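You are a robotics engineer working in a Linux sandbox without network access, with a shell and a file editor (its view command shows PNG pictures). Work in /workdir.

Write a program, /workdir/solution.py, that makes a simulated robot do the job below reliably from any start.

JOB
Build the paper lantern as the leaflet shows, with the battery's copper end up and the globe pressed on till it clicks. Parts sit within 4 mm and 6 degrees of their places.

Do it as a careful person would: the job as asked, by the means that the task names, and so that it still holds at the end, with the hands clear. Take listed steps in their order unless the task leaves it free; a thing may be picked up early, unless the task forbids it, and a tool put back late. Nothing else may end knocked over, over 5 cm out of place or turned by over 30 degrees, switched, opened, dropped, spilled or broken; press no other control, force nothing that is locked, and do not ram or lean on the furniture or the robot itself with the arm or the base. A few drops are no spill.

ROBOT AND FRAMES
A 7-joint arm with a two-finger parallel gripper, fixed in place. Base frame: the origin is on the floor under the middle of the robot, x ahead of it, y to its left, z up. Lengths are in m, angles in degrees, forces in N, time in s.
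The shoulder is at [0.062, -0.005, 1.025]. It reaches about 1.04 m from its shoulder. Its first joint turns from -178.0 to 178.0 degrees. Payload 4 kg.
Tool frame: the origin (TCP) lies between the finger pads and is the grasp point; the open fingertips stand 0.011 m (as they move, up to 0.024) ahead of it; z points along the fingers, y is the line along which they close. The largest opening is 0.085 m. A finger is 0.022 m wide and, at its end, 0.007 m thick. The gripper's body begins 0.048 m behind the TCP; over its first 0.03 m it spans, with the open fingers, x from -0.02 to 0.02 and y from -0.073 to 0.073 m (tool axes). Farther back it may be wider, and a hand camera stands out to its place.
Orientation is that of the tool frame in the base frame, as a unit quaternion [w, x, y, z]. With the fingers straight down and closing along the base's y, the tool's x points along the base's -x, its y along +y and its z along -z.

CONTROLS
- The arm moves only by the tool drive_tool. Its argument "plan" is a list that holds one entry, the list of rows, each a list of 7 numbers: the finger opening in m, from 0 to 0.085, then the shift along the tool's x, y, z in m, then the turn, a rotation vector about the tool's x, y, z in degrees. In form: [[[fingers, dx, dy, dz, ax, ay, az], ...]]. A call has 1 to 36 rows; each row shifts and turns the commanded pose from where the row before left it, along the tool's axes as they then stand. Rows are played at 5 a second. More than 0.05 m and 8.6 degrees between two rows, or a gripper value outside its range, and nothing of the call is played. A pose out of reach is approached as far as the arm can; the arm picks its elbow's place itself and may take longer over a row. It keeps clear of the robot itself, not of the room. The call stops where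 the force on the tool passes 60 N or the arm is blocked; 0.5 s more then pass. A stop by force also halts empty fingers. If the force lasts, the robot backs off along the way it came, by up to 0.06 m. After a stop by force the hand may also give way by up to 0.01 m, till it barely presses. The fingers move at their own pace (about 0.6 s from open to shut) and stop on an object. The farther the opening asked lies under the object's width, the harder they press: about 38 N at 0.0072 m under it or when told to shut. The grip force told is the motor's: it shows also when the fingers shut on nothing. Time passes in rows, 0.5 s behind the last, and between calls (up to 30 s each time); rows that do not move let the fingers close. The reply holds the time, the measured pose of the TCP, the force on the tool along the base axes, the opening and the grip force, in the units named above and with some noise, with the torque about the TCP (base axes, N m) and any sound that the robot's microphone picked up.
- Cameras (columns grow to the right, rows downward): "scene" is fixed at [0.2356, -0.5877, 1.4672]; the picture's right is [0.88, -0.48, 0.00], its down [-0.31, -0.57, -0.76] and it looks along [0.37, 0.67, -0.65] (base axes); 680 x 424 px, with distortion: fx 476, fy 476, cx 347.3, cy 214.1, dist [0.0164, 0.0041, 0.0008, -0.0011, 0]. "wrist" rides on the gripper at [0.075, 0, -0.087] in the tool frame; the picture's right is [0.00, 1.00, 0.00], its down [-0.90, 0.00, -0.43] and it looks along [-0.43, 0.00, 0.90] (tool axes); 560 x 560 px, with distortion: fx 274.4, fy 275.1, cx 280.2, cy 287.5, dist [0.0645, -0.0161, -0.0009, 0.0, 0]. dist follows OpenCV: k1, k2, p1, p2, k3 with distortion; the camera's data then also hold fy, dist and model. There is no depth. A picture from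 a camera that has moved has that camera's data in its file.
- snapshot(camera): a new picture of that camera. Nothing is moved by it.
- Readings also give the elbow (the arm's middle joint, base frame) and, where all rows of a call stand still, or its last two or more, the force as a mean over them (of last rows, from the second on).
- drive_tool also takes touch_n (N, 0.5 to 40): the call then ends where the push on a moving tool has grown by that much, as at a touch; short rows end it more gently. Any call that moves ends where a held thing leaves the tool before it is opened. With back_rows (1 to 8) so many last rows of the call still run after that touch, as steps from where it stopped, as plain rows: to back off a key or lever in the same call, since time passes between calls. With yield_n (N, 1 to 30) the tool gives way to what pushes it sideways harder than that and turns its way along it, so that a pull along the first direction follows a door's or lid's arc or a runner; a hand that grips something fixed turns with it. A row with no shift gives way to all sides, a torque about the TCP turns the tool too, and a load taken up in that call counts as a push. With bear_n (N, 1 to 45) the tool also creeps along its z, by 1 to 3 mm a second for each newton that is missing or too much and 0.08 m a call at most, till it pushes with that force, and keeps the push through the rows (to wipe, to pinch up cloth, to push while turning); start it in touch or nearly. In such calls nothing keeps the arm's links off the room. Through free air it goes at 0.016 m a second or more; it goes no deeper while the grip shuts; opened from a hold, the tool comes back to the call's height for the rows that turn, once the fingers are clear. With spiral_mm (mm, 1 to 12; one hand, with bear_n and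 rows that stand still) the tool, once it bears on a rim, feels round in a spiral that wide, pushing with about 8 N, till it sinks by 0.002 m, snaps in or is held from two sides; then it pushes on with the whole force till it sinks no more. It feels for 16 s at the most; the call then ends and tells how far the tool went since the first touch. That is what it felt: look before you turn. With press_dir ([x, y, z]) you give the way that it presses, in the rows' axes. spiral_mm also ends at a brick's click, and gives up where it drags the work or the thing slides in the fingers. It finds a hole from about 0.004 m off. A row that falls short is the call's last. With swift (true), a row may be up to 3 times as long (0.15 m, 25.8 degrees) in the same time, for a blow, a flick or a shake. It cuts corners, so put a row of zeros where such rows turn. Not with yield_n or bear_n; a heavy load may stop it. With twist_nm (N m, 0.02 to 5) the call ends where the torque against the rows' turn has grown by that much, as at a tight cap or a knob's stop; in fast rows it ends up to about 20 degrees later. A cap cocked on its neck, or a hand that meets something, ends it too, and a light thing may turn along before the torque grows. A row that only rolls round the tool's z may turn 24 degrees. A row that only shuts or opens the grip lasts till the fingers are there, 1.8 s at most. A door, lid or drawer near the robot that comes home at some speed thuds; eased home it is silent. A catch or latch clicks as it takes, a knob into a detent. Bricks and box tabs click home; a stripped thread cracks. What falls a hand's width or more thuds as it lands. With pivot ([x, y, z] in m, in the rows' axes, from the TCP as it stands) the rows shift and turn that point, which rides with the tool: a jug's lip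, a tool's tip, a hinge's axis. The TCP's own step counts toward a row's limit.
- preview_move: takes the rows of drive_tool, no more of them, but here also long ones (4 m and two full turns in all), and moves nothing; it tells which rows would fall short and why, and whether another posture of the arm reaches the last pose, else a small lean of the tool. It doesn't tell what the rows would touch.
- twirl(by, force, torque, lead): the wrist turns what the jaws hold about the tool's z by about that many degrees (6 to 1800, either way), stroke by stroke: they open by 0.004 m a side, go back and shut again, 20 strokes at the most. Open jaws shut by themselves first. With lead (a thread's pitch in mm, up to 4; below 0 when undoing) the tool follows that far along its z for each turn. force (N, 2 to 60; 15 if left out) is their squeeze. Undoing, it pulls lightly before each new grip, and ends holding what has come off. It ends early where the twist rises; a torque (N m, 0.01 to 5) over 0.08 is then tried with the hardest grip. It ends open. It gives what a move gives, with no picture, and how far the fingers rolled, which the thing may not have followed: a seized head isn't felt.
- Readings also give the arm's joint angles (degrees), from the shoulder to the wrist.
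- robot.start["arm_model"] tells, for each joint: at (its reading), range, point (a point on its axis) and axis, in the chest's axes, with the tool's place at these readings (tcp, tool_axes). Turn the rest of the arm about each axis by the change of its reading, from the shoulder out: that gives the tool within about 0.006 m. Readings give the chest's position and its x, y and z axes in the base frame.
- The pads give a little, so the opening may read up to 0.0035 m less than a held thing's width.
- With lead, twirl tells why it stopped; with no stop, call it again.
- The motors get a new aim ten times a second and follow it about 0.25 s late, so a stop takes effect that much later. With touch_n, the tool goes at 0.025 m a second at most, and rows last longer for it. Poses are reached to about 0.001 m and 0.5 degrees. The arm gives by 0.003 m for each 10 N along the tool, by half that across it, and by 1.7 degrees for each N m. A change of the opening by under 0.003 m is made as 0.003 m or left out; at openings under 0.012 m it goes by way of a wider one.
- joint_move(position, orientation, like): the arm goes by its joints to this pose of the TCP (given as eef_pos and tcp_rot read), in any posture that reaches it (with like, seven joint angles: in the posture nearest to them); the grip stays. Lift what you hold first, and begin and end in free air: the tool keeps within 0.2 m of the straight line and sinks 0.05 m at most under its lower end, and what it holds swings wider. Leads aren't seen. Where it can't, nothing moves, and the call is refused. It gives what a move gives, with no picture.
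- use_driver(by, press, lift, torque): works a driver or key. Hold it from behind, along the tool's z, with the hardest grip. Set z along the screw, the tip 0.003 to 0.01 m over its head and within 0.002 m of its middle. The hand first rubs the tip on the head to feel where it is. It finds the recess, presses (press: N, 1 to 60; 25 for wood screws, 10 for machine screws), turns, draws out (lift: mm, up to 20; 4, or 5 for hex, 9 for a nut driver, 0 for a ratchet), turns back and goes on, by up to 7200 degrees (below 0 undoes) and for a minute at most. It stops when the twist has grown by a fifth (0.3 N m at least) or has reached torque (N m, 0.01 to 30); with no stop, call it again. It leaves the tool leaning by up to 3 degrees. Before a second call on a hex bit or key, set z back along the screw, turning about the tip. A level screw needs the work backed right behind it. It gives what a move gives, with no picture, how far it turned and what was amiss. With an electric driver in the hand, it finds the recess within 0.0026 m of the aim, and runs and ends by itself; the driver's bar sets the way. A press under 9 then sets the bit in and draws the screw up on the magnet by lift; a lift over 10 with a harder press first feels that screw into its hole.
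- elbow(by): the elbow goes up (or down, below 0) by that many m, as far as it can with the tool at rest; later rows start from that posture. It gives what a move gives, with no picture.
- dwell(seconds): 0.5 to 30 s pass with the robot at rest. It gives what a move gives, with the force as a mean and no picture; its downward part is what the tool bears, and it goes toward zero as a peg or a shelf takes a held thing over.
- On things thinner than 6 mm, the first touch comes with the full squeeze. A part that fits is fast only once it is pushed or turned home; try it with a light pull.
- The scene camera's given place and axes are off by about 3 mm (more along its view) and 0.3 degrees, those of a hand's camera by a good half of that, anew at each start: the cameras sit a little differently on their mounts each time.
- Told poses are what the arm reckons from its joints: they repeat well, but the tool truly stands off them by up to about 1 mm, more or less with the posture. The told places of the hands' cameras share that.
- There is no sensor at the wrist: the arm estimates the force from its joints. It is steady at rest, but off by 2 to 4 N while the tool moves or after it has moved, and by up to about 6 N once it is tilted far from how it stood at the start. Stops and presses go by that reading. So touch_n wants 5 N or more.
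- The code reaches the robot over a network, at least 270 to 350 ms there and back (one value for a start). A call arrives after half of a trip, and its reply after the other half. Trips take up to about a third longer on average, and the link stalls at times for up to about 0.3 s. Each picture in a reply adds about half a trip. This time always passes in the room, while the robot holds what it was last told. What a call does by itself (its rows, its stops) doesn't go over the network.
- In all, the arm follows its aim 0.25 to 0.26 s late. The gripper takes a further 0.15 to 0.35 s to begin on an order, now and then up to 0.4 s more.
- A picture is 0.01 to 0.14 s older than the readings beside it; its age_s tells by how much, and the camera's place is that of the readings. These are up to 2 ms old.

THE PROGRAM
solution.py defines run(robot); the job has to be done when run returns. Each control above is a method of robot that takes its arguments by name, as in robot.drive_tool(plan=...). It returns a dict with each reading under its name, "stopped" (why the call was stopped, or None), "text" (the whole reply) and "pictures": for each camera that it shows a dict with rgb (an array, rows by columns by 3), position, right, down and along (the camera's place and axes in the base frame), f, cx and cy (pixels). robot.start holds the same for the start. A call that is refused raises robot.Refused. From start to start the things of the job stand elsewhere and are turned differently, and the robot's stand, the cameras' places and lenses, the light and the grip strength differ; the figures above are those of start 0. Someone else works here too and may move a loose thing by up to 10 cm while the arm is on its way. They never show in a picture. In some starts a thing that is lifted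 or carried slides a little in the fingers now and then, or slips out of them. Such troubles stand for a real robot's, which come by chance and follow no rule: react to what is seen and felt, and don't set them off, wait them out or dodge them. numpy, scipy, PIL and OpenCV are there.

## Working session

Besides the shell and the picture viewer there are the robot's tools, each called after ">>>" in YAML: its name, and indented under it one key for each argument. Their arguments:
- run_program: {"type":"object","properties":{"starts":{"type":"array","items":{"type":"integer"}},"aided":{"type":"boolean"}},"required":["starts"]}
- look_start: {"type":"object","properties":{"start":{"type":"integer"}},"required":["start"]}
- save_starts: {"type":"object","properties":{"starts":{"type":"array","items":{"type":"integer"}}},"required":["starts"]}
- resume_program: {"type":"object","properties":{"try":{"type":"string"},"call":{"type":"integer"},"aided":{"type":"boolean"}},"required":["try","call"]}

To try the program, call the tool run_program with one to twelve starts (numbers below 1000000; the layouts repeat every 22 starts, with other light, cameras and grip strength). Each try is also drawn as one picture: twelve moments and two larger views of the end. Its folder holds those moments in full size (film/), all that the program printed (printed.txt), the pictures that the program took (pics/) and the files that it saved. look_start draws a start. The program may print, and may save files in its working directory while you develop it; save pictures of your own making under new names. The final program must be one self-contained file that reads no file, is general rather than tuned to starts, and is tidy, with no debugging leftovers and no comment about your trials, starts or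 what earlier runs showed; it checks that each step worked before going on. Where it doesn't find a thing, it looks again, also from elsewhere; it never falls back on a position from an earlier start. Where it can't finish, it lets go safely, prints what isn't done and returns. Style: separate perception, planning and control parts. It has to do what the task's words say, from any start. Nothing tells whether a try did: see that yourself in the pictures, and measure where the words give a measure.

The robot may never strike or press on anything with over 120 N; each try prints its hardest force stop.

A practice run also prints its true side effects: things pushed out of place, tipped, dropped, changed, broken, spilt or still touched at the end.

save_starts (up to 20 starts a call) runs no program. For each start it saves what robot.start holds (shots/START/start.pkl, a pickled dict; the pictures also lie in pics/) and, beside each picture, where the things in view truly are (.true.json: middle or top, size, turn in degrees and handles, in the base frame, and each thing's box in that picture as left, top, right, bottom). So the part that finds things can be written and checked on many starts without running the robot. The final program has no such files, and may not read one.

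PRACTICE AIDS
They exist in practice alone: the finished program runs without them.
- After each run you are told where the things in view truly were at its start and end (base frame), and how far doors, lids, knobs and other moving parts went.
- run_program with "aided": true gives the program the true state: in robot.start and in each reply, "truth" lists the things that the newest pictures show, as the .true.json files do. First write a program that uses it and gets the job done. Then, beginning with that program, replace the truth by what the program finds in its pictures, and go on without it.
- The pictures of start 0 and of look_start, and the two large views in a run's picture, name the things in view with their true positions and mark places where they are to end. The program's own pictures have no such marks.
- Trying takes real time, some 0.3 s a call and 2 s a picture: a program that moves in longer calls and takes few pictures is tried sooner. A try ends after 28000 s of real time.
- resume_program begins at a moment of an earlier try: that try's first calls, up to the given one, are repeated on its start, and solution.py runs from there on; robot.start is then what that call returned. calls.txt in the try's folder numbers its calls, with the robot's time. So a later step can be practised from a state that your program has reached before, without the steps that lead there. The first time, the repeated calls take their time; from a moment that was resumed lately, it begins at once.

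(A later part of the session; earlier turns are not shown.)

>>> run_program:
  starts: [0]
  aided: true

```text
start 0: the program ran to its end; ended at 73 s after 48 calls; force stops 0; side effects: none; picture: runs/003_start0/film.png
truly, at the start (base frame, m): lantern base middle [0.677, 0.039, 0.753], turned -171.0 degrees; lamp holder middle [0.749, 0.217, 0.765], turned 1.0 degrees; battery middle [0.636, -0.119, 0.765], turned -127.0 degrees; grooved post middle [0.519, 0.292, 0.821], turned 89.0 degrees; paper panel middle [0.644, 0.323, 0.811], turned -8.0 degrees; grooved post middle [0.518, 0.248, 0.821], turned 179.0 degrees; paper panel middle [0.639, 0.286, 0.811], turned -8.0 degrees; grooved post middle [0.517, 0.204, 0.821], turned 89.0 degrees; paper panel middle [0.632, 0.236, 0.811], turned -8.0 degrees; grooved post middle [0.516, 0.16, 0.821], turned 179.0 degrees; paper panel middle [0.626, 0.192, 0.811], turned -8.0 degrees; top frame middle [0.702, -0.24, 0.75], turned -81.0 degrees; lantern lid middle [0.539, -0.174, 0.755], turned 4.0 degrees; lamp globe middle [0.503, 0.052, 0.763], turned -146.0 degrees; post stand middle [0.518, 0.226, 0.754], turned -91.0 degrees; panel stand middle [0.636, 0.261, 0.753], turned -98.0 degrees
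truly, at the end (base frame, m): lantern base middle [0.677, 0.039, 0.753], turned -171.0 degrees; lamp holder middle [0.749, 0.217, 0.765], turned 1.0 degrees; battery middle [0.636, -0.119, 0.765], turned -127.0 degrees; grooved post middle [0.519, 0.292, 0.821], turned 89.0 degrees; paper panel middle [0.644, 0.323, 0.811], turned -8.0 degrees; grooved post middle [0.518, 0.248, 0.821], turned 179.0 degrees; paper panel middle [0.639, 0.286, 0.811], turned -8.0 degrees; grooved post middle [0.517, 0.204, 0.821], turned 89.0 degrees; paper panel middle [0.632, 0.236, 0.811], turned -8.0 degrees; grooved post middle [0.516, 0.16, 0.821], turned 179.0 degrees; paper panel middle [0.626, 0.192, 0.811], turned -8.0 degrees; top frame middle [0.702, -0.24, 0.75], turned -81.0 degrees; lantern lid middle [0.539, -0.174, 0.755], turned 4.0 degrees; lamp globe middle [0.503, 0.052, 0.763], turned -146.0 degrees; panel stand middle [0.636, 0.261, 0.753], turned -98.0 degrees; post stand middle [0.518, 0.226, 0.754], turned -91.0 degrees
op frame', 'centre': [0.702, -0.24, 0.75], 'size': [0.148, 0.148, 0.02], 'yaw': -81.0, 'tilt': 0, 'foot_top_z': [0.74, 0.76]}], 'lantern lid': [{'name': 'lantern lid', 'centre': [0.539, -0.174, 0.755], 'size': [0.1, 0.1, 0.031], 'yaw': 4.0, 'tilt': 0, 'foot_top_z': [0.74, 0.771]}], 'lamp globe': [{'name': 'lamp globe', 'centre': [0.503, 0.052, 0.763], 'size': [0.045, 0.045, 0.063], 'yaw': -146.0, 'tilt': 100, 'foot_top_z': [0.727, 0.798]}], 'post stand': [{'name': 'post stand', 'centre': [0.518, 0.226, 0.754], 'size': [0.184, 0.052, 0.028], 'yaw': -91.0, 'tilt': 0, 'foot_top_z': [0.74, 0.768]}], 'panel stand': [{'name': 'panel stand', 'centre': [0.636, 0.261, 0.753], 'size': [0.184, 0.124, 0.026], 'yaw': -98.0, 'tilt': 0, 'foot_top_z': [0.74,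 0.766]}]}
t: 2.3
eef_pos: [0.5497, 0.0489, 1.1495]
tcp_rot: [0.215, 0.0, 0.977, 0.002]
force: [-0.1, 1.1, -0.1]
moment: [-0.14, -0.03, -0.16]
opening: 0.0851
grasp_force: 0.0
joint angles: [0.7, 7.0, -7.8, 85.3, 4.8, 63.2, 170.5]
elbow: [0.1102, -0.005, 1.4429]
joints allow a turn about the tool's z of: [350.0, 0.0]
chest position: [0.0001, 0.0001, 1.0248]
chest axes: [[1.0, -0.0001, 0.0], [0.0001, 1.0, 0.0], [0.0, 0.0, 1.0]] dict_keys(['stopped', 'text', 't', 'eef_pos', 'tcp_rot', 'force', 'moment', 'opening', 'grasp_force', 'joint angles', 'elbow', "joints allow a turn about the tool's z of", 'chest position', 'chest axes', 'truth', 'pictures']) dict_keys([]) 0.7218968868255615
taken dict_keys(['stopped', 'text', 'taken', 'truth', 'pictures']) 2.1676783561706543
t: 5.0
eef_pos: [0.549, 0.0495, 1.1488]
tcp_rot: [-0.097, 0.0, 0.995, 0.003]
force: [0.1, 0.1, -1.3]
moment: [0.09, 0.02, -0.05]
opening: 0.0851
grasp_force: 0.1
joint angles: [5.9, 36.2, 3.1, 37.4, -3.1, 117.5, 175.6]
elbow: [0.3079, 0.02, 1.364]
out of reach, approached as far as the arm can: row 6 (row 6: joint 6, 7 at its end (1 is at the shoulder); short by 0.001 m and 7.0 degrees)
joints allow a turn about the tool's z of: [350.0, 0.0]
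chest position: [0.0001, 0.0001, 1.0248]
chest axes: [[1.0, 0.0, 0.0], [0.0, 1.0, 0.0], [0.0, 0.0, 1.0]]
t: 10.1
eef_pos: [0.7618, 0.0997, 0.9959]
tcp_rot: [0.412, 0.003, 0.911, 0.0]
force: [1.3, -0.3, 0.7]
moment: [-0.01, 0.07, -0.07]
opening: 0.0851
grasp_force: 0.1
joint angles: [16.0, 32.0, 6.3, 93.4, 40.7, 9.1, 129.8]
elbow: [0.2761, 0.0561, 1.381]
joints allow a turn about the tool's z of: [360.0, -70.0]
chest position: [0.0001, 0.0001, 1.0248]
chest axes: [[1.0, 0.0001, 0.0], [-0.0001, 1.0, 0.0], [0.0, 0.0, 1.0]]
```

```bash
cd /workdir; ls -R runs/003_start0 | head -80; cat runs/003_start0/calls.txt | head -30; head -c 600 runs/003_start0/printed.txt
```

```text
runs/003_start0:
calls.txt
film
film.png
log.pkl
pics
printed.txt
solution.py

runs/003_start0/film:
00_0s.png
01_5s.png
02_11s.png
03_21s.png
04_27s.png
05_33s.png
06_39s.png
07_45s.png
08_53s.png
09_67s.png
10_73s.png
11_73s.png

runs/003_start0/pics:
000_scene.json
000_scene.png
000_wrist.json
000_wrist.png
002_wrist.json
002_wrist.png
004_wrist.json
004_wrist.png
007_wrist.json
007_wrist.png
009_wrist.json
009_wrist.png
012_wrist.json
012_wrist.png
018_wrist.json
018_wrist.png
024_wrist.json
024_wrist.png
029_wrist.json
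029_wrist.png
034_wrist.json
034_wrist.png
039_wrist.json
039_wrist.png
044_wrist.json
044_wrist.png
049_wrist.json
049_wrist.png
051_wrist.json
051_wrist.png
056_wrist.json
056_wrist.png
058_wrist.json
058_wrist.png
1 2.3 s drive_tool
2 2.6 s snapshot
3 5.0 s drive_tool
4 5.4 s snapshot
5 7.5 s drive_tool
6 7.9 s snapshot
7 10.1 s drive_tool
8 10.5 s snapshot
9 12.8 s drive_tool
10 13.2 s snapshot
11 16.1 s drive_tool
12 18.0 s drive_tool
13 19.3 s drive_tool
14 21.0 s drive_tool
15 21.4 s snapshot
16 23.3 s drive_tool
17 27.1 s drive_tool
18 28.8 s drive_tool
19 29.1 s snapshot
20 31.0 s drive_tool
21 32.9 s drive_tool
22 34.8 s drive_tool
23 35.1 s snapshot
24 37.0 s drive_tool
25 38.6 s drive_tool
26 40.3 s drive_tool
27 40.7 s snapshot
28 42.8 s drive_tool
29 45.4 s drive_tool
30 47.1 s drive_tool
dict_keys(['stopped', 'text', 't', 'eef_pos', 'tcp_rot', 'force', 'moment', 'opening', 'grasp_force', 'joint angles', 'elbow', 'chest position', 'chest axes', 'truth', 'pictures', 'arm_model'])
{'lantern base': [{'name': 'lantern base', 'centre': [0.677, 0.039, 0.753], 'size': [0.156, 0.156, 0.026], 'yaw': -171.0, 'tilt': 0, 'foot_top_z': [0.74, 0.766]}], 'lamp holder': [{'name': 'lamp holder', 'centre': [0.749, 0.217, 0.765], 'size': [0.04, 0.04, 0.051], 'yaw': 1.0, 'tilt': 0, 'foot_top_z': [0.74, 0.791]}], 'battery': [{'name': 'battery', 'centre': [0.636, -0.119, 0.765], 'size': [0.026, 0.02
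```

View /workdir/runs/003_start0/film.png

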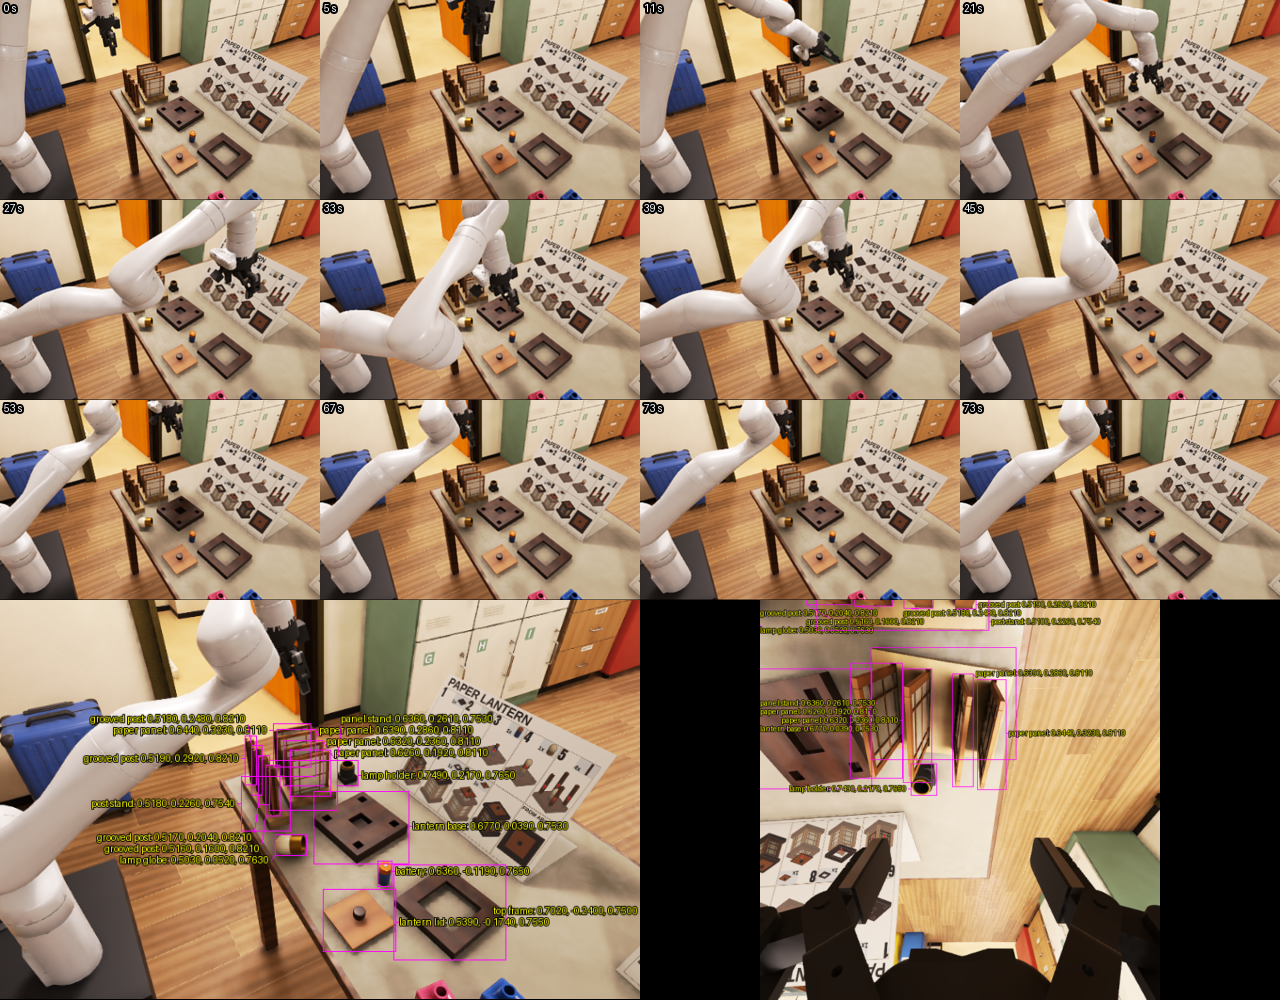

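```bash
cd /workdir; cat > dev/mont.py <<'EOF'
import cv2,numpy as np,sys
def mont(files,out,cols=3,scale=1.0,crop=None):
    ims=[]
    for f in files:
        im=cv2.imread(f) if isinstance(f,str) else f
        if crop: im=im[crop[1]:crop[3],crop[0]:crop[2]]
        if scale!=1: im=cv2.resize(im,None,fx=scale,fy=scale,interpolation=cv2.INTER_CUBIC if scale>1 else cv2.INTER_AREA)
        im=im.copy()
        if isinstance(f,str): cv2.putText(im,f.split('/')[-1][:-4],(3,14),0,0.5,(0,255,0),1)
        ims.append(im)
    h=max(i.shape[0] for i in ims); w=max(i.shape[1] for i in ims)
    ims=[cv2.copyMakeBorder(i,0,h-i.shape[0],0,w-i.shape[1],0) for i in ims]
    while len(ims)%cols: ims.append(np.zeros_like(ims[0]))
    cv2.imwrite(out,np.vstack([np.hstack(ims[i:i+cols]) for i in range(0,len(ims),cols)]))
if __name__=='__main__':
    mont(sys.argv[4:],sys.argv[1],int(sys.argv[2]),float(sys.argv[3]))
EOF
cd runs/003_start0/pics; python3 ../../../dev/mont.py /tmp/a.png 2 1.5 009_wrist.png 012_wrist.png;  python3 ../../../dev/mont.py /tmp/b.png 3 1 002_wrist.png 018_wrist.png 024_wrist.png 029_wrist.png 034_wrist.png 039_wrist.png 044_wrist.png 049_wrist.png 056_wrist.png
```

```text
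(no output)
```

View /tmp/a.png

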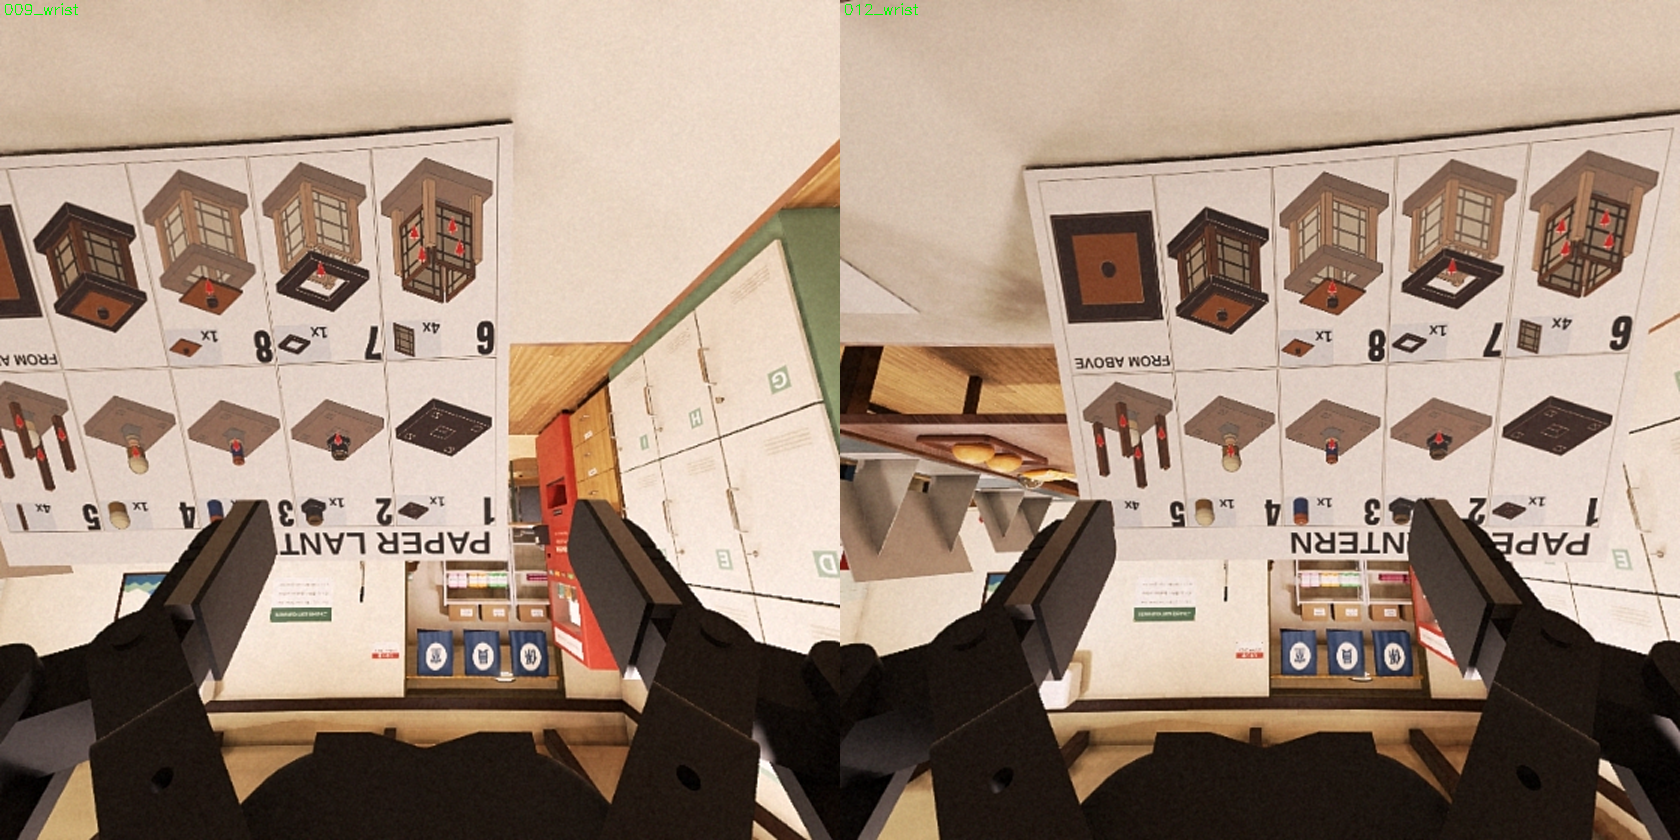

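View /tmp/b.png

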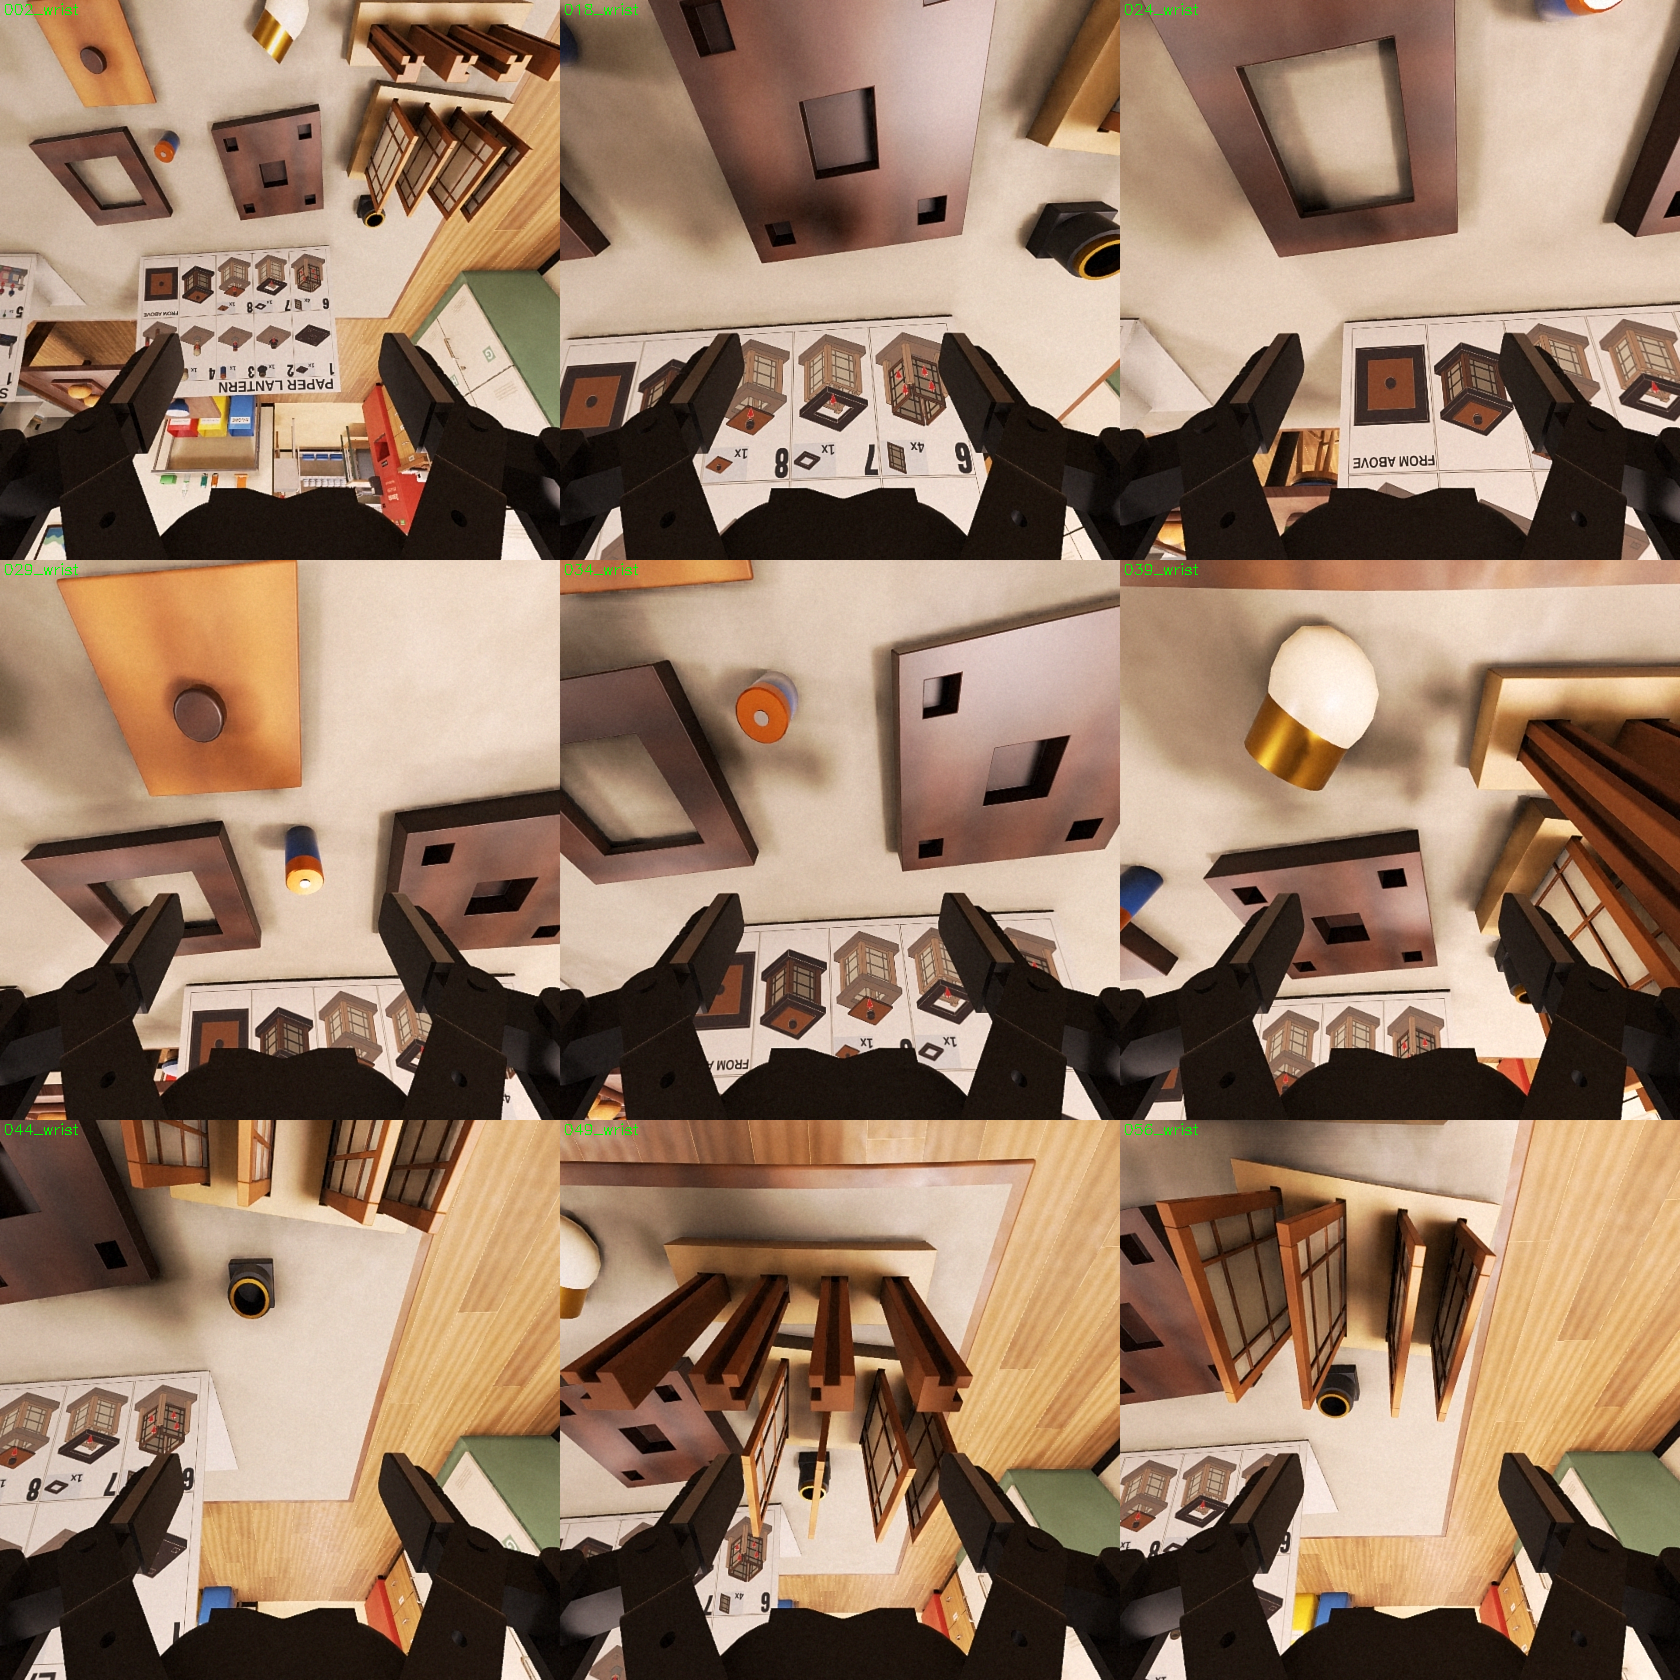

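```bash
cd /workdir; cat > dev/base_lib.py <<'EOF'
import numpy as np, pickle, time
from scipy.spatial.transform import Rotation as Rot
def q2R(q): return Rot.from_quat([q[1],q[2],q[3],q[0]]).as_matrix()
def R2q(R):
    q=Rot.from_matrix(R).as_quat(); return [float(q[3]),float(q[0]),float(q[1]),float(q[2])]
def rotv(v): return Rot.from_rotvec(np.radians(v)).as_matrix()
DOWN=np.diag([-1.,1,-1])
def down(yaw=0,pitch=0): return rotv([0,0,yaw])@DOWN@rotv([0,pitch,0])
CAM=np.array([0.075,0,-0.087])
def brief(o): return ' | '.join(l for l in o['text'].split('\n') if not l.startswith(('chest','elbow','joints allow')))
class Arm:
    def __init__(s,robot):
        s.r=robot; s.take(robot.start); s.g=min(0.085,robot.start['opening']); s.log=[]
    def take(s,o):
        s.o=o; s.p=np.array(o['eef_pos']); s.R=q2R(o['tcp_rot']); return o
    def rows(s,p,R,step=0.045,ang=8.,g=None):
        d=np.array(p)-s.p; rv=Rot.from_matrix(s.R.T@R).as_rotvec()
        n=max(1,int(np.ceil(max(np.linalg.norm(d)/step,np.degrees(np.linalg.norm(rv))/ang))))
        out=[]; Rc=s.R
        for i in range(n):
            out.append([s.g if g is None else g]+list(Rc.T@d/n)+list(np.degrees(rv/n))); Rc=Rc@Rot.from_rotvec(rv/n).as_matrix()
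        return [[float(x) for x in r] for r in out]
    def go(s,p,R=None,step=0.045,ang=8.,fine=0,**kw):
        R=s.R if R is None else R
        for k in range(1+fine):
            rows=s.rows(p,R,step,ang)
            for i in range(0,len(rows),36):
                o=s.take(s.r.drive_tool(plan=[rows[i:i+36]],**kw))
                if o['stopped']: break
            print('go',np.round(p,4),'err',np.round((s.p-p)*1000,1),np.round(np.degrees(Rot.from_matrix(s.R@R.T).as_rotvec()),2),o['force'],o['joint angles'],o['opening'],o['stopped'],[l for l in o['text'].split('\n') if 'reach' in l or 'sound' in l or 'heard' in l])
            if o['stopped']: break
        return o
    def jump(s,p,R,like=None):
        kw={} if like is None else {'like':like}
        o=s.take(s.r.joint_move(position=[float(x) for x in p],orientation=R2q(R),**kw)); print('jump',brief(o)); return o
    def grip(s,g):
        s.g=g; o=s.take(s.r.drive_tool(plan=[[[g,0,0,0,0,0,0]]])); print('grip',brief(o)); return o
    def snap(s,tag,cam='wrist'):
        o=s.r.snapshot(camera=cam); s.log.append((tag,o,s.o)); return o
    def lookat(s,t,dist,yaw=0,pitch=0,**kw):
        R=down(yaw,pitch); al=R@np.array([-0.4296,0,0.903])
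        return s.go(np.array(t)-al*dist-R@CAM,R,**kw)
def truth(o):
    T={}
    for t in o['truth']: T.setdefault(t['name'],[]).append(t)
    return T
EOF
cat dev/base_lib.py > solution.py; cat >> solution.py <<'EOF'
def run(robot):
    a=Arm(robot)
    T=truth(robot.start)
    c=np.array(T['lantern base'][0]['centre'])
    a.go([0.6,0.04,1.05],down(-90),fine=1)
    for yaw in (-90,-180,-270,-330):
        a.lookat(c,0.26,yaw,0,fine=1); a.snap('base')
    for yaw in (-270,-180,-90):
        a.lookat(c,0.26,yaw,20 if yaw!=-180 else 25,fine=1); a.snap('base')
    for d in (0.0003,0.0003,0.0003,-0.0003,-0.0003,0.001,-0.001):
        p=a.p+[d,0,0]; a.go(p)
    print(brief(a.take(robot.dwell(seconds=1))))
    print(robot.preview_move(plan=[[[0.085,0,0,0,0,0,200]]]))
    for n in ['top frame','lantern lid','battery','lamp globe']:
        c=np.array(T[n][0]['centre'])
        for yaw in (-90,-210,-330) if n in ('top frame','battery') else (-330,-210,-90):
            a.lookat(c,0.24 if n!='lamp globe' else 0.29,yaw,0); a.snap(n)
    for g in (0.06,0.04,0.02,0.0):
        a.grip(g); a.snap('fingers')
    a.snap('fingers','scene')
    pickle.dump(a.log,open('log.pkl','wb'))
EOF
```

```text
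(no output)
```

>>> run_program:
  starts: [1]
  aided: true

```text
start 1: the program ran to its end; ended at 92 s after 65 calls; force stops 0; side effects: none; picture: runs/004_start1/film.png
truly, at the start (base frame, m): lantern base middle [0.681, 0.0, 0.753], turned -90.0 degrees; lamp holder middle [0.554, -0.195, 0.765], turned -16.0 degrees; battery middle [0.526, 0.021, 0.765], turned -16.0 degrees; grooved post middle [0.457, 0.256, 0.821], turned 98.0 degrees; paper panel middle [0.665, 0.278, 0.811], turned -3.0 degrees; grooved post middle [0.463, 0.213, 0.821], turned -172.0 degrees; paper panel middle [0.663, 0.241, 0.811], turned -3.0 degrees; grooved post middle [0.469, 0.169, 0.821], turned 98.0 degrees; paper panel middle [0.661, 0.19, 0.811], turned -3.0 degrees; grooved post middle [0.475, 0.125, 0.821], turned -172.0 degrees; paper panel middle [0.659, 0.146, 0.811], turned -3.0 degrees; top frame middle [0.712, -0.301, 0.75], turned 7.0 degrees; lantern lid middle [0.479, -0.322, 0.755], turned -173.0 degrees; lamp globe middle [0.49, -0.066, 0.763], turned -38.0 degrees; pink conditioner bottle middle [0.48, -0.445, 0.798], turned -96.0 degrees; post stand middle [0.466, 0.191, 0.754], turned -82.0 degrees
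truly, at the end (base frame, m): lantern base middle [0.681, 0.0, 0.753], turned -90.0 degrees; lamp holder middle [0.554, -0.195, 0.765], turned -16.0 degrees; battery middle [0.526, 0.021, 0.765], turned -16.0 degrees; grooved post middle [0.457, 0.256, 0.821], turned 98.0 degrees; paper panel middle [0.665, 0.278, 0.811], turned -3.0 degrees; grooved post middle [0.463, 0.213, 0.821], turned -172.0 degrees; paper panel middle [0.663, 0.241, 0.811], turned -3.0 degrees; grooved post middle [0.469, 0.169, 0.821], turned 98.0 degrees; paper panel middle [0.661, 0.19, 0.811], turned -3.0 degrees; grooved post middle [0.475, 0.125, 0.821], turned -172.0 degrees; paper panel middle [0.659, 0.146, 0.811], turned -3.0 degrees; top frame middle [0.712, -0.301, 0.75], turned 7.0 degrees; lantern lid middle [0.479, -0.322, 0.755], turned -173.0 degrees; lamp globe middle [0.49, -0.066, 0.763], turned -38.0 degrees; post stand middle [0.466, 0.191, 0.754], turned -82.0 degrees; panel stand middle [0.662, 0.215, 0.753], turned -93.0 degrees
1 is at the shoulder); short by 0.022 m and 5.0 degrees)']
go [ 0.5033 -0.3361  0.8847] err [111.3  18.9  -3.1] [   0.43    0.37 -152.98] [2.4, -2.5, 0.0] [-49.9, 82.7, -108.2, 51.5, 95.4, 108.5, 175.1] 0.0852 None ['out of reach, approached as far as the arm can: row 1 (row 1: joint 7 at its end (1 is at the shoulder); short by 0.006 m and 8.0 degrees)']
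go [ 0.479  -0.2939  0.8847] err [-1.1 -0.3 -0.6] [-0.41 -0.08  0.16] [2.6, -0.9, 0.2] [-71.2, 71.5, -93.1, 85.8, 72.1, 94.2, 74.4] 0.0852 None []
go [0.526  0.0491 0.8947] err [ 0.6 -1.1  1.4] [0.08 0.24 0.16] [-0.1, -1.5, 0.3] [-34.2, 65.0, -89.7, 93.2, 64.8, 88.4, 31.5] 0.0852 None []
go [0.5503 0.0069 0.8947] err [-0.6  0.3 -1.3] [ 0.22 -0.06 -0.13] [0.3, -2.2, -1.9] [-34.9, 51.9, -68.1, 89.6, 49.6, 73.0, -70.9] 0.0852 None []
go [0.5017 0.0069 0.8947] err [-0.1  0.3  1.2] [-0.24 -0.42  0.02] [0.8, -2.6, -0.7] [-22.0, 31.8, -34.1, 99.9, 21.6, 54.6, -170.7] 0.0852 None []
go [ 0.4471 -0.0908  0.9379] err [-0.3  0.1 -0.9] [ 0.22  0.06 -0.09] [-0.7, -2.3, 1.4] [-34.0, 21.6, -27.4, 104.3, 11.4, 56.9, -148.1] 0.0852 None []
go [ 0.5329 -0.0908  0.9379] err [ 1.2 -0.   0.9] [-0.08  0.14  0.2 ] [-1.7, -2.5, -0.1] [-42.6, 40.5, -55.5, 87.0, 34.5, 71.0, -47.7] 0.0852 None []
go [ 0.49   -0.0164  0.9379] err [-0.9  0.1 -0.6] [0.08 0.24 0.32] [1.2, -1.2, 0.7] [-46.4, 52.3, -85.1, 97.3, 52.5, 81.8, 43.9] 0.0852 None []
grip t: 85.7 | eef_pos: [0.4892, -0.0163, 0.9373] | tcp_rot: [-0.003, 0.707, 0.708, -0.001] | force: [1.3, -1.3, 0.5] | mean force: [1.31, -1.33, 0.44] | moment: [0.18, 0.17, 0.06] | opening: 0.0604 | grasp_force: 0.0 | joint angles: [-46.4, 52.3, -85.0, 97.2, 52.5, 81.8, 43.8]
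grip t: 87.5 | eef_pos: [0.4902, -0.0165, 0.9369] | tcp_rot: [-0.001, 0.707, 0.707, -0.002] | force: [0.1, -1.8, 0.4] | mean force: [0.57, -1.61, 0.64] | moment: [0.19, 0.03, -0.03] | opening: 0.0404 | grasp_force: 0.0 | joint angles: [-46.1, 52.2, -84.8, 97.2, 52.6, 81.7, 43.6]
grip t: 89.4 | eef_pos: [0.4902, -0.0165, 0.9369] | tcp_rot: [-0.001, 0.707, 0.707, -0.002] | force: [0.0, -1.8, 0.4] | mean force: [0.06, -1.79, 0.43] | moment: [0.2, 0.04, -0.04] | opening: 0.0204 | grasp_force: 0.1 | joint angles: [-46.1, 52.2, -84.8, 97.2, 52.7, 81.7, 43.6]
grip t: 91.4 | eef_pos: [0.4902, -0.0165, 0.9369] | tcp_rot: [-0.001, 0.707, 0.707, -0.002] | force: [0.1, -1.8, 0.5] | mean force: [0.06, -1.77, 0.43] | moment: [0.2, 0.04, -0.04] | opening: 0.0 | grasp_force: 24.8 | joint angles: [-46.1, 52.2, -84.9, 97.2, 52.6, 81.7, 43.6]
```

```bash
cd /workdir; cut -c1-330 runs/004_start1/printed.txt | head -48; cd runs/004_start1/pics; ls *wrist.png; python3 ../../../dev/mont.py /tmp/b.png 3 1 $(ls *wrist.png | sed -n 2,10p);  python3 ../../../dev/mont.py /tmp/c.png 3 1 $(ls *wrist.png | sed -n '12p;15p;16p;18p;19p;20p;22p;23p;24p')
```

```text
go [0.6  0.04 1.05] err [-60.1 -75.9 -12.1] [-0.41 -0.08 37.79] [-1.1, -1.1, -0.2] [33.9, 63.6, 115.5, 78.8, -66.0, 117.4, -175.3] 0.0852 None ['out of reach, approached as far as the arm can: row 8 (row 8: joint 6, 7 at its end (1 is at the shoulder); short by 0.021 m and 8.0 degrees)']
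go [0.6  0.04 1.05] err [-60.2 -76.4 -11.8] [-0.25 -0.25 37.79] [-1.0, -1.0, -0.1] [33.8, 63.5, 115.4, 78.8, -66.0, 117.4, -175.2] 0.0852 None ['out of reach, approached as far as the arm can: row 1 (row 1: joint 6, 7 at its end (1 is at the shoulder); short by 0.02 m and 8.0 degrees)']
go [0.681  0.0367 0.9008] err [-140.1  -72.2  135.4] [-0.33 -0.17 37.79] [-0.8, -1.8, 0.4] [33.9, 63.7, 115.3, 78.9, -66.2, 117.1, -175.3] 0.0852 None ['out of reach, approached as far as the arm can: row 1 (row 1: joint 6, 7 at its end (1 is at the shoulder); short by 0.04 m and 7.0 degrees)']
go [0.681  0.0367 0.9008] err [-140.   -72.2  134. ] [-0.33 -0.16 37.28] [0.5, -1.8, -0.9] [34.0, 63.9, 115.3, 79.1, -66.2, 117.1, -175.7] 0.0852 None ['out of reach, approached as far as the arm can: row 1 (row 1: joint 6, 7 at its end (1 is at the shoulder); short by 0.041 m and 7.0 degrees)']
go [0.7177 0.     0.9008] err [-176.7  -35.6  132.9] [ -0.43  -0.   127.28] [0.2, -2.5, -0.3] [34.0, 64.0, 115.3, 79.3, -66.3, 117.0, -175.6] 0.0852 None ['out of reach, approached as far as the arm can: row 1 (row 1: joint 6, 7 at its end (1 is at the shoulder); short by 0.014 m and 8.0 degrees)']
go [0.7177 0.     0.9008] err [-178.   -36.3  131.7] [ -0.71  -0.43 126.77] [0.5, -2.5, -0.5] [33.8, 64.6, 116.3, 80.1, -67.1, 117.6, -175.3] 0.0852 None ['out of reach, approached as far as the arm can: row 1 (row 1: joint 6, 7 at its end (1 is at the shoulder); short by 0.014 m and 8.0 degrees)']
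go [ 0.681  -0.0367  0.9008] err [ 0.8 -0.6  0.2] [-0.16  0.16 -0.  ] [0.2, -1.4, -1.7] [21.5, 63.2, 73.2, 57.7, -58.5, 91.3, -57.5] 0.0852 None []
go [ 0.681  -0.0367  0.9008] err [ 0.6 -0.3  0.5] [-0.16 -0.   -0.16] [-0.1, -1.4, -1.5] [21.7, 63.2, 73.2, 58.0, -58.5, 91.2, -57.6] 0.0852 None []
go [ 0.6492 -0.0183  0.9008] err [-0.8  0.4 -0.5] [-0.02 -0.36  0.02] [0.7, -3.4, -0.2] [29.1, 64.3, 82.4, 68.9, -63.6, 92.2, -111.3] 0.0852 None []
go [ 0.6492 -0.0183  0.9008] err [ 1.  -0.6 -0.9] [0.16 0.28 0.13] [0.3, -1.9, -0.3] [28.2, 64.5, 81.9, 67.3, -63.4, 93.2, -111.9] 0.0852 None []
go [0.681  0.0161 0.9044] err [-0.5  0.2  1. ] [ 0.05 -0.07  0.09] [0.8, -1.1, -0.9] [36.2, 68.0, 80.7, 56.5, -47.8, 87.8, -70.1] 0.0852 None []
go [0.681  0.0161 0.9044] err [-0.3  0.1 -0.1] [ 0.05 -0.07  0.09] [1.8, -1.1, 0.1] [36.3, 68.1, 80.6, 56.6, -47.9, 87.6, -70.1] 0.0852 None []
go [ 0.6518 -0.      0.9024] err [ 0.1  0.7 -0. ] [-0.41  0.04  0.26] [-0.8, -2.0, -0.3] [33.2, 39.6, 52.9, 99.6, -56.7, 39.8, 46.5] 0.0852 None []
go [ 0.6518 -0.      0.9024] err [ 0.3 -1.   0.3] [ 0.19 -0.07 -0.31] [-0.3, -0.2, -0.2] [32.8, 39.4, 52.7, 99.7, -57.2, 39.9, 46.7] 0.0852 None []
go [ 0.681  -0.0161  0.9044] err [-0.4  0.7 -0.5] [ 0.03 -0.07  0.4 ] [0.2, -0.7, -0.6] [0.7, 53.5, 29.5, 55.5, -42.3, 84.9, 117.5] 0.0852 None []
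go [ 0.681  -0.0161  0.9044] err [ 0.1 -0.4  0.8] [ 0.04 -0.1  -0.35] [-0.8, -1.2, 0.2] [0.6, 53.4, 29.7, 55.5, -42.5, 84.8, 117.0] 0.0852 None []
go [ 0.6814 -0.0165  0.9052] err [-0.3  0.1 -0.2] [0. 0. 0.] [-0.7, -1.1, 0.2] [0.6, 53.4, 29.6, 55.5, -42.5, 84.8, 117.0] 0.0852 None []
go [ 0.6814 -0.0164  0.905 ] err [ 0.5  0.9 -0.3] [-0.09  0.07  0.09] [0.1, -1.3, 0.2] [0.6, 53.5, 29.6, 55.3, -42.5, 84.9, 116.8] 0.0852 None []
go [ 0.6822 -0.0155  0.9047] err [-0.2  0.   0.1] [ 0.09 -0.07 -0.09] [0.1, -1.3, 0.1] [0.6, 53.5, 29.6, 55.3, -42.5, 84.9, 116.8] 0.0852 None []
go [ 0.6817 -0.0155  0.9048] err [ 0.3 -0.1  0. ] [0. 0. 0.] [0.1, -1.4, 0.1] [0.6, 53.5, 29.6, 55.3, -42.5, 84.9, 116.8] 0.0852 None []
go [ 0.6817 -0.0156  0.9048] err [0.3 0.  0. ] [0. 0. 0.] [0.1, -1.3, 0.2] [0.6, 53.5, 29.6, 55.3, -42.5, 84.9, 116.8] 0.0852 None []
go [ 0.683  -0.0156  0.9048] err [-0.6 -1.1  0.2] [0. 0. 0.] [0.1, -0.7, -0.6] [0.5, 53.6, 29.6, 55.1, -42.5, 85.0, 116.8] 0.0852 None []
go [ 0.6814 -0.0167  0.905 ] err [ 0.6  1.1 -0.1] [0. 0. 0.] [0.4, -1.1, 0.2] [0.6, 53.5, 29.6, 55.3, -42.4, 84.9, 116.8] 0.0852 None []
t: 40.1 | eef_pos: [0.6819, -0.0158, 0.9048] | tcp_rot: [-0.122, 0.698, 0.694, 0.124] | force: [0.4, -1.2, 0.3] | mean force: [0.42, -1.13, 0.3] | moment: [0.05, 0.19, 0.01] | opening: 0.0852 | grasp_force: 0.0 | joint angles: [0.6, 53.5, 29.6, 55.3, -42.4, 84.9, 116.8]
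{'stopped': None, 'text': 'every row is in reach', 'every row is in reach': '', 'truth': [{'name': 'lantern base', 'centre': [0.681, 0.0, 0.753], 'size': [0.156, 0.156, 0.026], 'yaw': -90.0, 'tilt': 0, 'foot_top_z': [0.74, 0.766]}, {'name': 'lamp holder', 'centre': [0.554, -0.195, 0.765], 'size': [0.04, 0.04, 0.051], 'yaw': -16.
go [ 0.712  -0.2729  0.8797] err [-0.6 -1.5 -0.6] [-0.16  0.32 -0.32] [0.3, -2.3, -0.3] [-17.8, 69.7, 35.9, 19.0, -33.2, 94.7, 118.5] 0.0852 None []
go [ 0.7363 -0.3151  0.8797] err [-17.3  28.3  -1.1] [-3.900e-01 -2.000e-02  7.616e+01] [-0.1, -2.5, -0.1] [-22.7, 75.9, 47.2, 1.8, -46.8, 102.6, 70.2] 0.0852 None ['out of reach, approached as far as the arm can: row 6 (row 6: joint 4 at its end (1 is at the shoulder); short by 0.004 m and 4.0 degrees)']
go [ 0.6877 -0.3151  0.8797] err [8.4 8.3 0.2] [  0.18  -0.2  -48.53] [0.9, -2.1, 0.2] [-33.0, 77.5, -87.8, 18.4, 83.8, 101.0, 175.7] 0.0852 None ['out of reach, approached as far as the arm can: row 16 (row 16: joint 7 at its end (1 is at the shoulder); short by 0.001 m and 7.0 degrees)']
go [ 0.4547 -0.3361  0.8847] err [159.9  19.1  -4.2] [  0.4   -0.13 -32.98] [2.3, -2.3, -0.3] [-49.9, 82.8, -108.2, 51.5, 95.5, 108.5, 175.1] 0.0852 None ['out of reach, approached as far as the arm can: row 3 (row 3: joint 7 at its end (1 is at the shoulder); short by 0.022 m and 5.0 degrees)']
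go [ 0.5033 -0.3361  0.8847] err [111.3  18.9  -3.1] [   0.43    0.37 -152.98] [2.4, -2.5, 0.0] [-49.9, 82.7, -108.2, 51.5, 95.4, 108.5, 175.1] 0.0852 None ['out of reach, approached as far as the arm can: row 1 (row 1: joint 7 at its end (1 is at the shoulder); short by 0.006 m and 8.0 degrees)']
go [ 0.479  -0.2939  0.8847] err [-1.1 -0.3 -0.6] [-0.41 -0.08  0.16] [2.6, -0.9, 0.2] [-71.2, 71.5, -93.1, 85.8, 72.1, 94.2, 74.4] 0.0852 None []
go [0.526  0.0491 0.8947] err [ 0.6 -1.1  1.4] [0.08 0.24 0.16] [-0.1, -1.5, 0.3] [-34.2, 65.0, -89.7, 93.2, 64.8, 88.4, 31.5] 0.0852 None []
go [0.5503 0.0069 0.8947] err [-0.6  0.3 -1.3] [ 0.22 -0.06 -0.13] [0.3, -2.2, -1.9] [-34.9, 51.9, -68.1, 89.6, 49.6, 73.0, -70.9] 0.0852 None []
go [0.5017 0.0069 0.8947] err [-0.1  0.3  1.2] [-0.24 -0.42  0.02] [0.8, -2.6, -0.7] [-22.0, 31.8, -34.1, 99.9, 21.6, 54.6, -170.7] 0.0852 None []
go [ 0.4471 -0.0908  0.9379] err [-0.3  0.1 -0.9] [ 0.22  0.06 -0.09] [-0.7, -2.3, 1.4] [-34.0, 21.6, -27.4, 104.3, 11.4, 56.9, -148.1] 0.0852 None []
go [ 0.5329 -0.0908  0.9379] err [ 1.2 -0.   0.9] [-0.08  0.14  0.2 ] [-1.7, -2.5, -0.1] [-42.6, 40.5, -55.5, 87.0, 34.5, 71.0, -47.7] 0.0852 None []
go [ 0.49   -0.0164  0.9379] err [-0.9  0.1 -0.6] [0.08 0.24 0.32] [1.2, -1.2, 0.7] [-46.4, 52.3, -85.1, 97.3, 52.5, 81.8, 43.9] 0.0852 None []
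grip t: 85.7 | eef_pos: [0.4892, -0.0163, 0.9373] | tcp_rot: [-0.003, 0.707, 0.708, -0.001] | force: [1.3, -1.3, 0.5] | mean force: [1.31, -1.33, 0.44] | moment: [0.18, 0.17, 0.06] | opening: 0.0604 | grasp_force: 0.0 | joint angles: [-46.4, 52.3, -85.0, 97.2, 52.5, 81.8, 43.8]
grip t: 87.5 | eef_pos: [0.4902, -0.0165, 0.9369] | tcp_rot: [-0.001, 0.707, 0.707, -0.002] | force: [0.1, -1.8, 0.4] | mean force: [0.57, -1.61, 0.64] | moment: [0.19, 0.03, -0.03] | opening: 0.0404 | grasp_force: 0.0 | joint angles: [-46.1, 52.2, -84.8, 97.2, 52.6, 81.7, 43.6]
grip t: 89.4 | eef_pos: [0.4902, -0.0165, 0.9369] | tcp_rot: [-0.001, 0.707, 0.707, -0.002] | force: [0.0, -1.8, 0.4] | mean force: [0.06, -1.79, 0.43] | moment: [0.2, 0.04, -0.04] | opening: 0.0204 | grasp_force: 0.1 | joint angles: [-46.1, 52.2, -84.8, 97.2, 52.7, 81.7, 43.6]
grip t: 91.4 | eef_pos: [0.4902, -0.0165, 0.9369] | tcp_rot: [-0.001, 0.707, 0.707, -0.002] | force: [0.1, -1.8, 0.5] | mean force: [0.06, -1.77, 0.43] | moment: [0.2, 0.04, -0.04] | opening: 0.0 | grasp_force: 24.8 | joint angles: [-46.1, 52.2, -84.9, 97.2, 52.6, 81.7, 43.6]
000_wrist.png
006_wrist.png
009_wrist.png
013_wrist.png
016_wrist.png
020_wrist.png
024_wrist.png
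028_wrist.png
041_wrist.png
043_wrist.png
046_wrist.png
048_wrist.png
050_wrist.png
053_wrist.png
055_wrist.png
058_wrist.png
060_wrist.png
063_wrist.png
065_wrist.png
068_wrist.png
070_wrist.png
072_wrist.png
075_wrist.png
077_wrist.png
```

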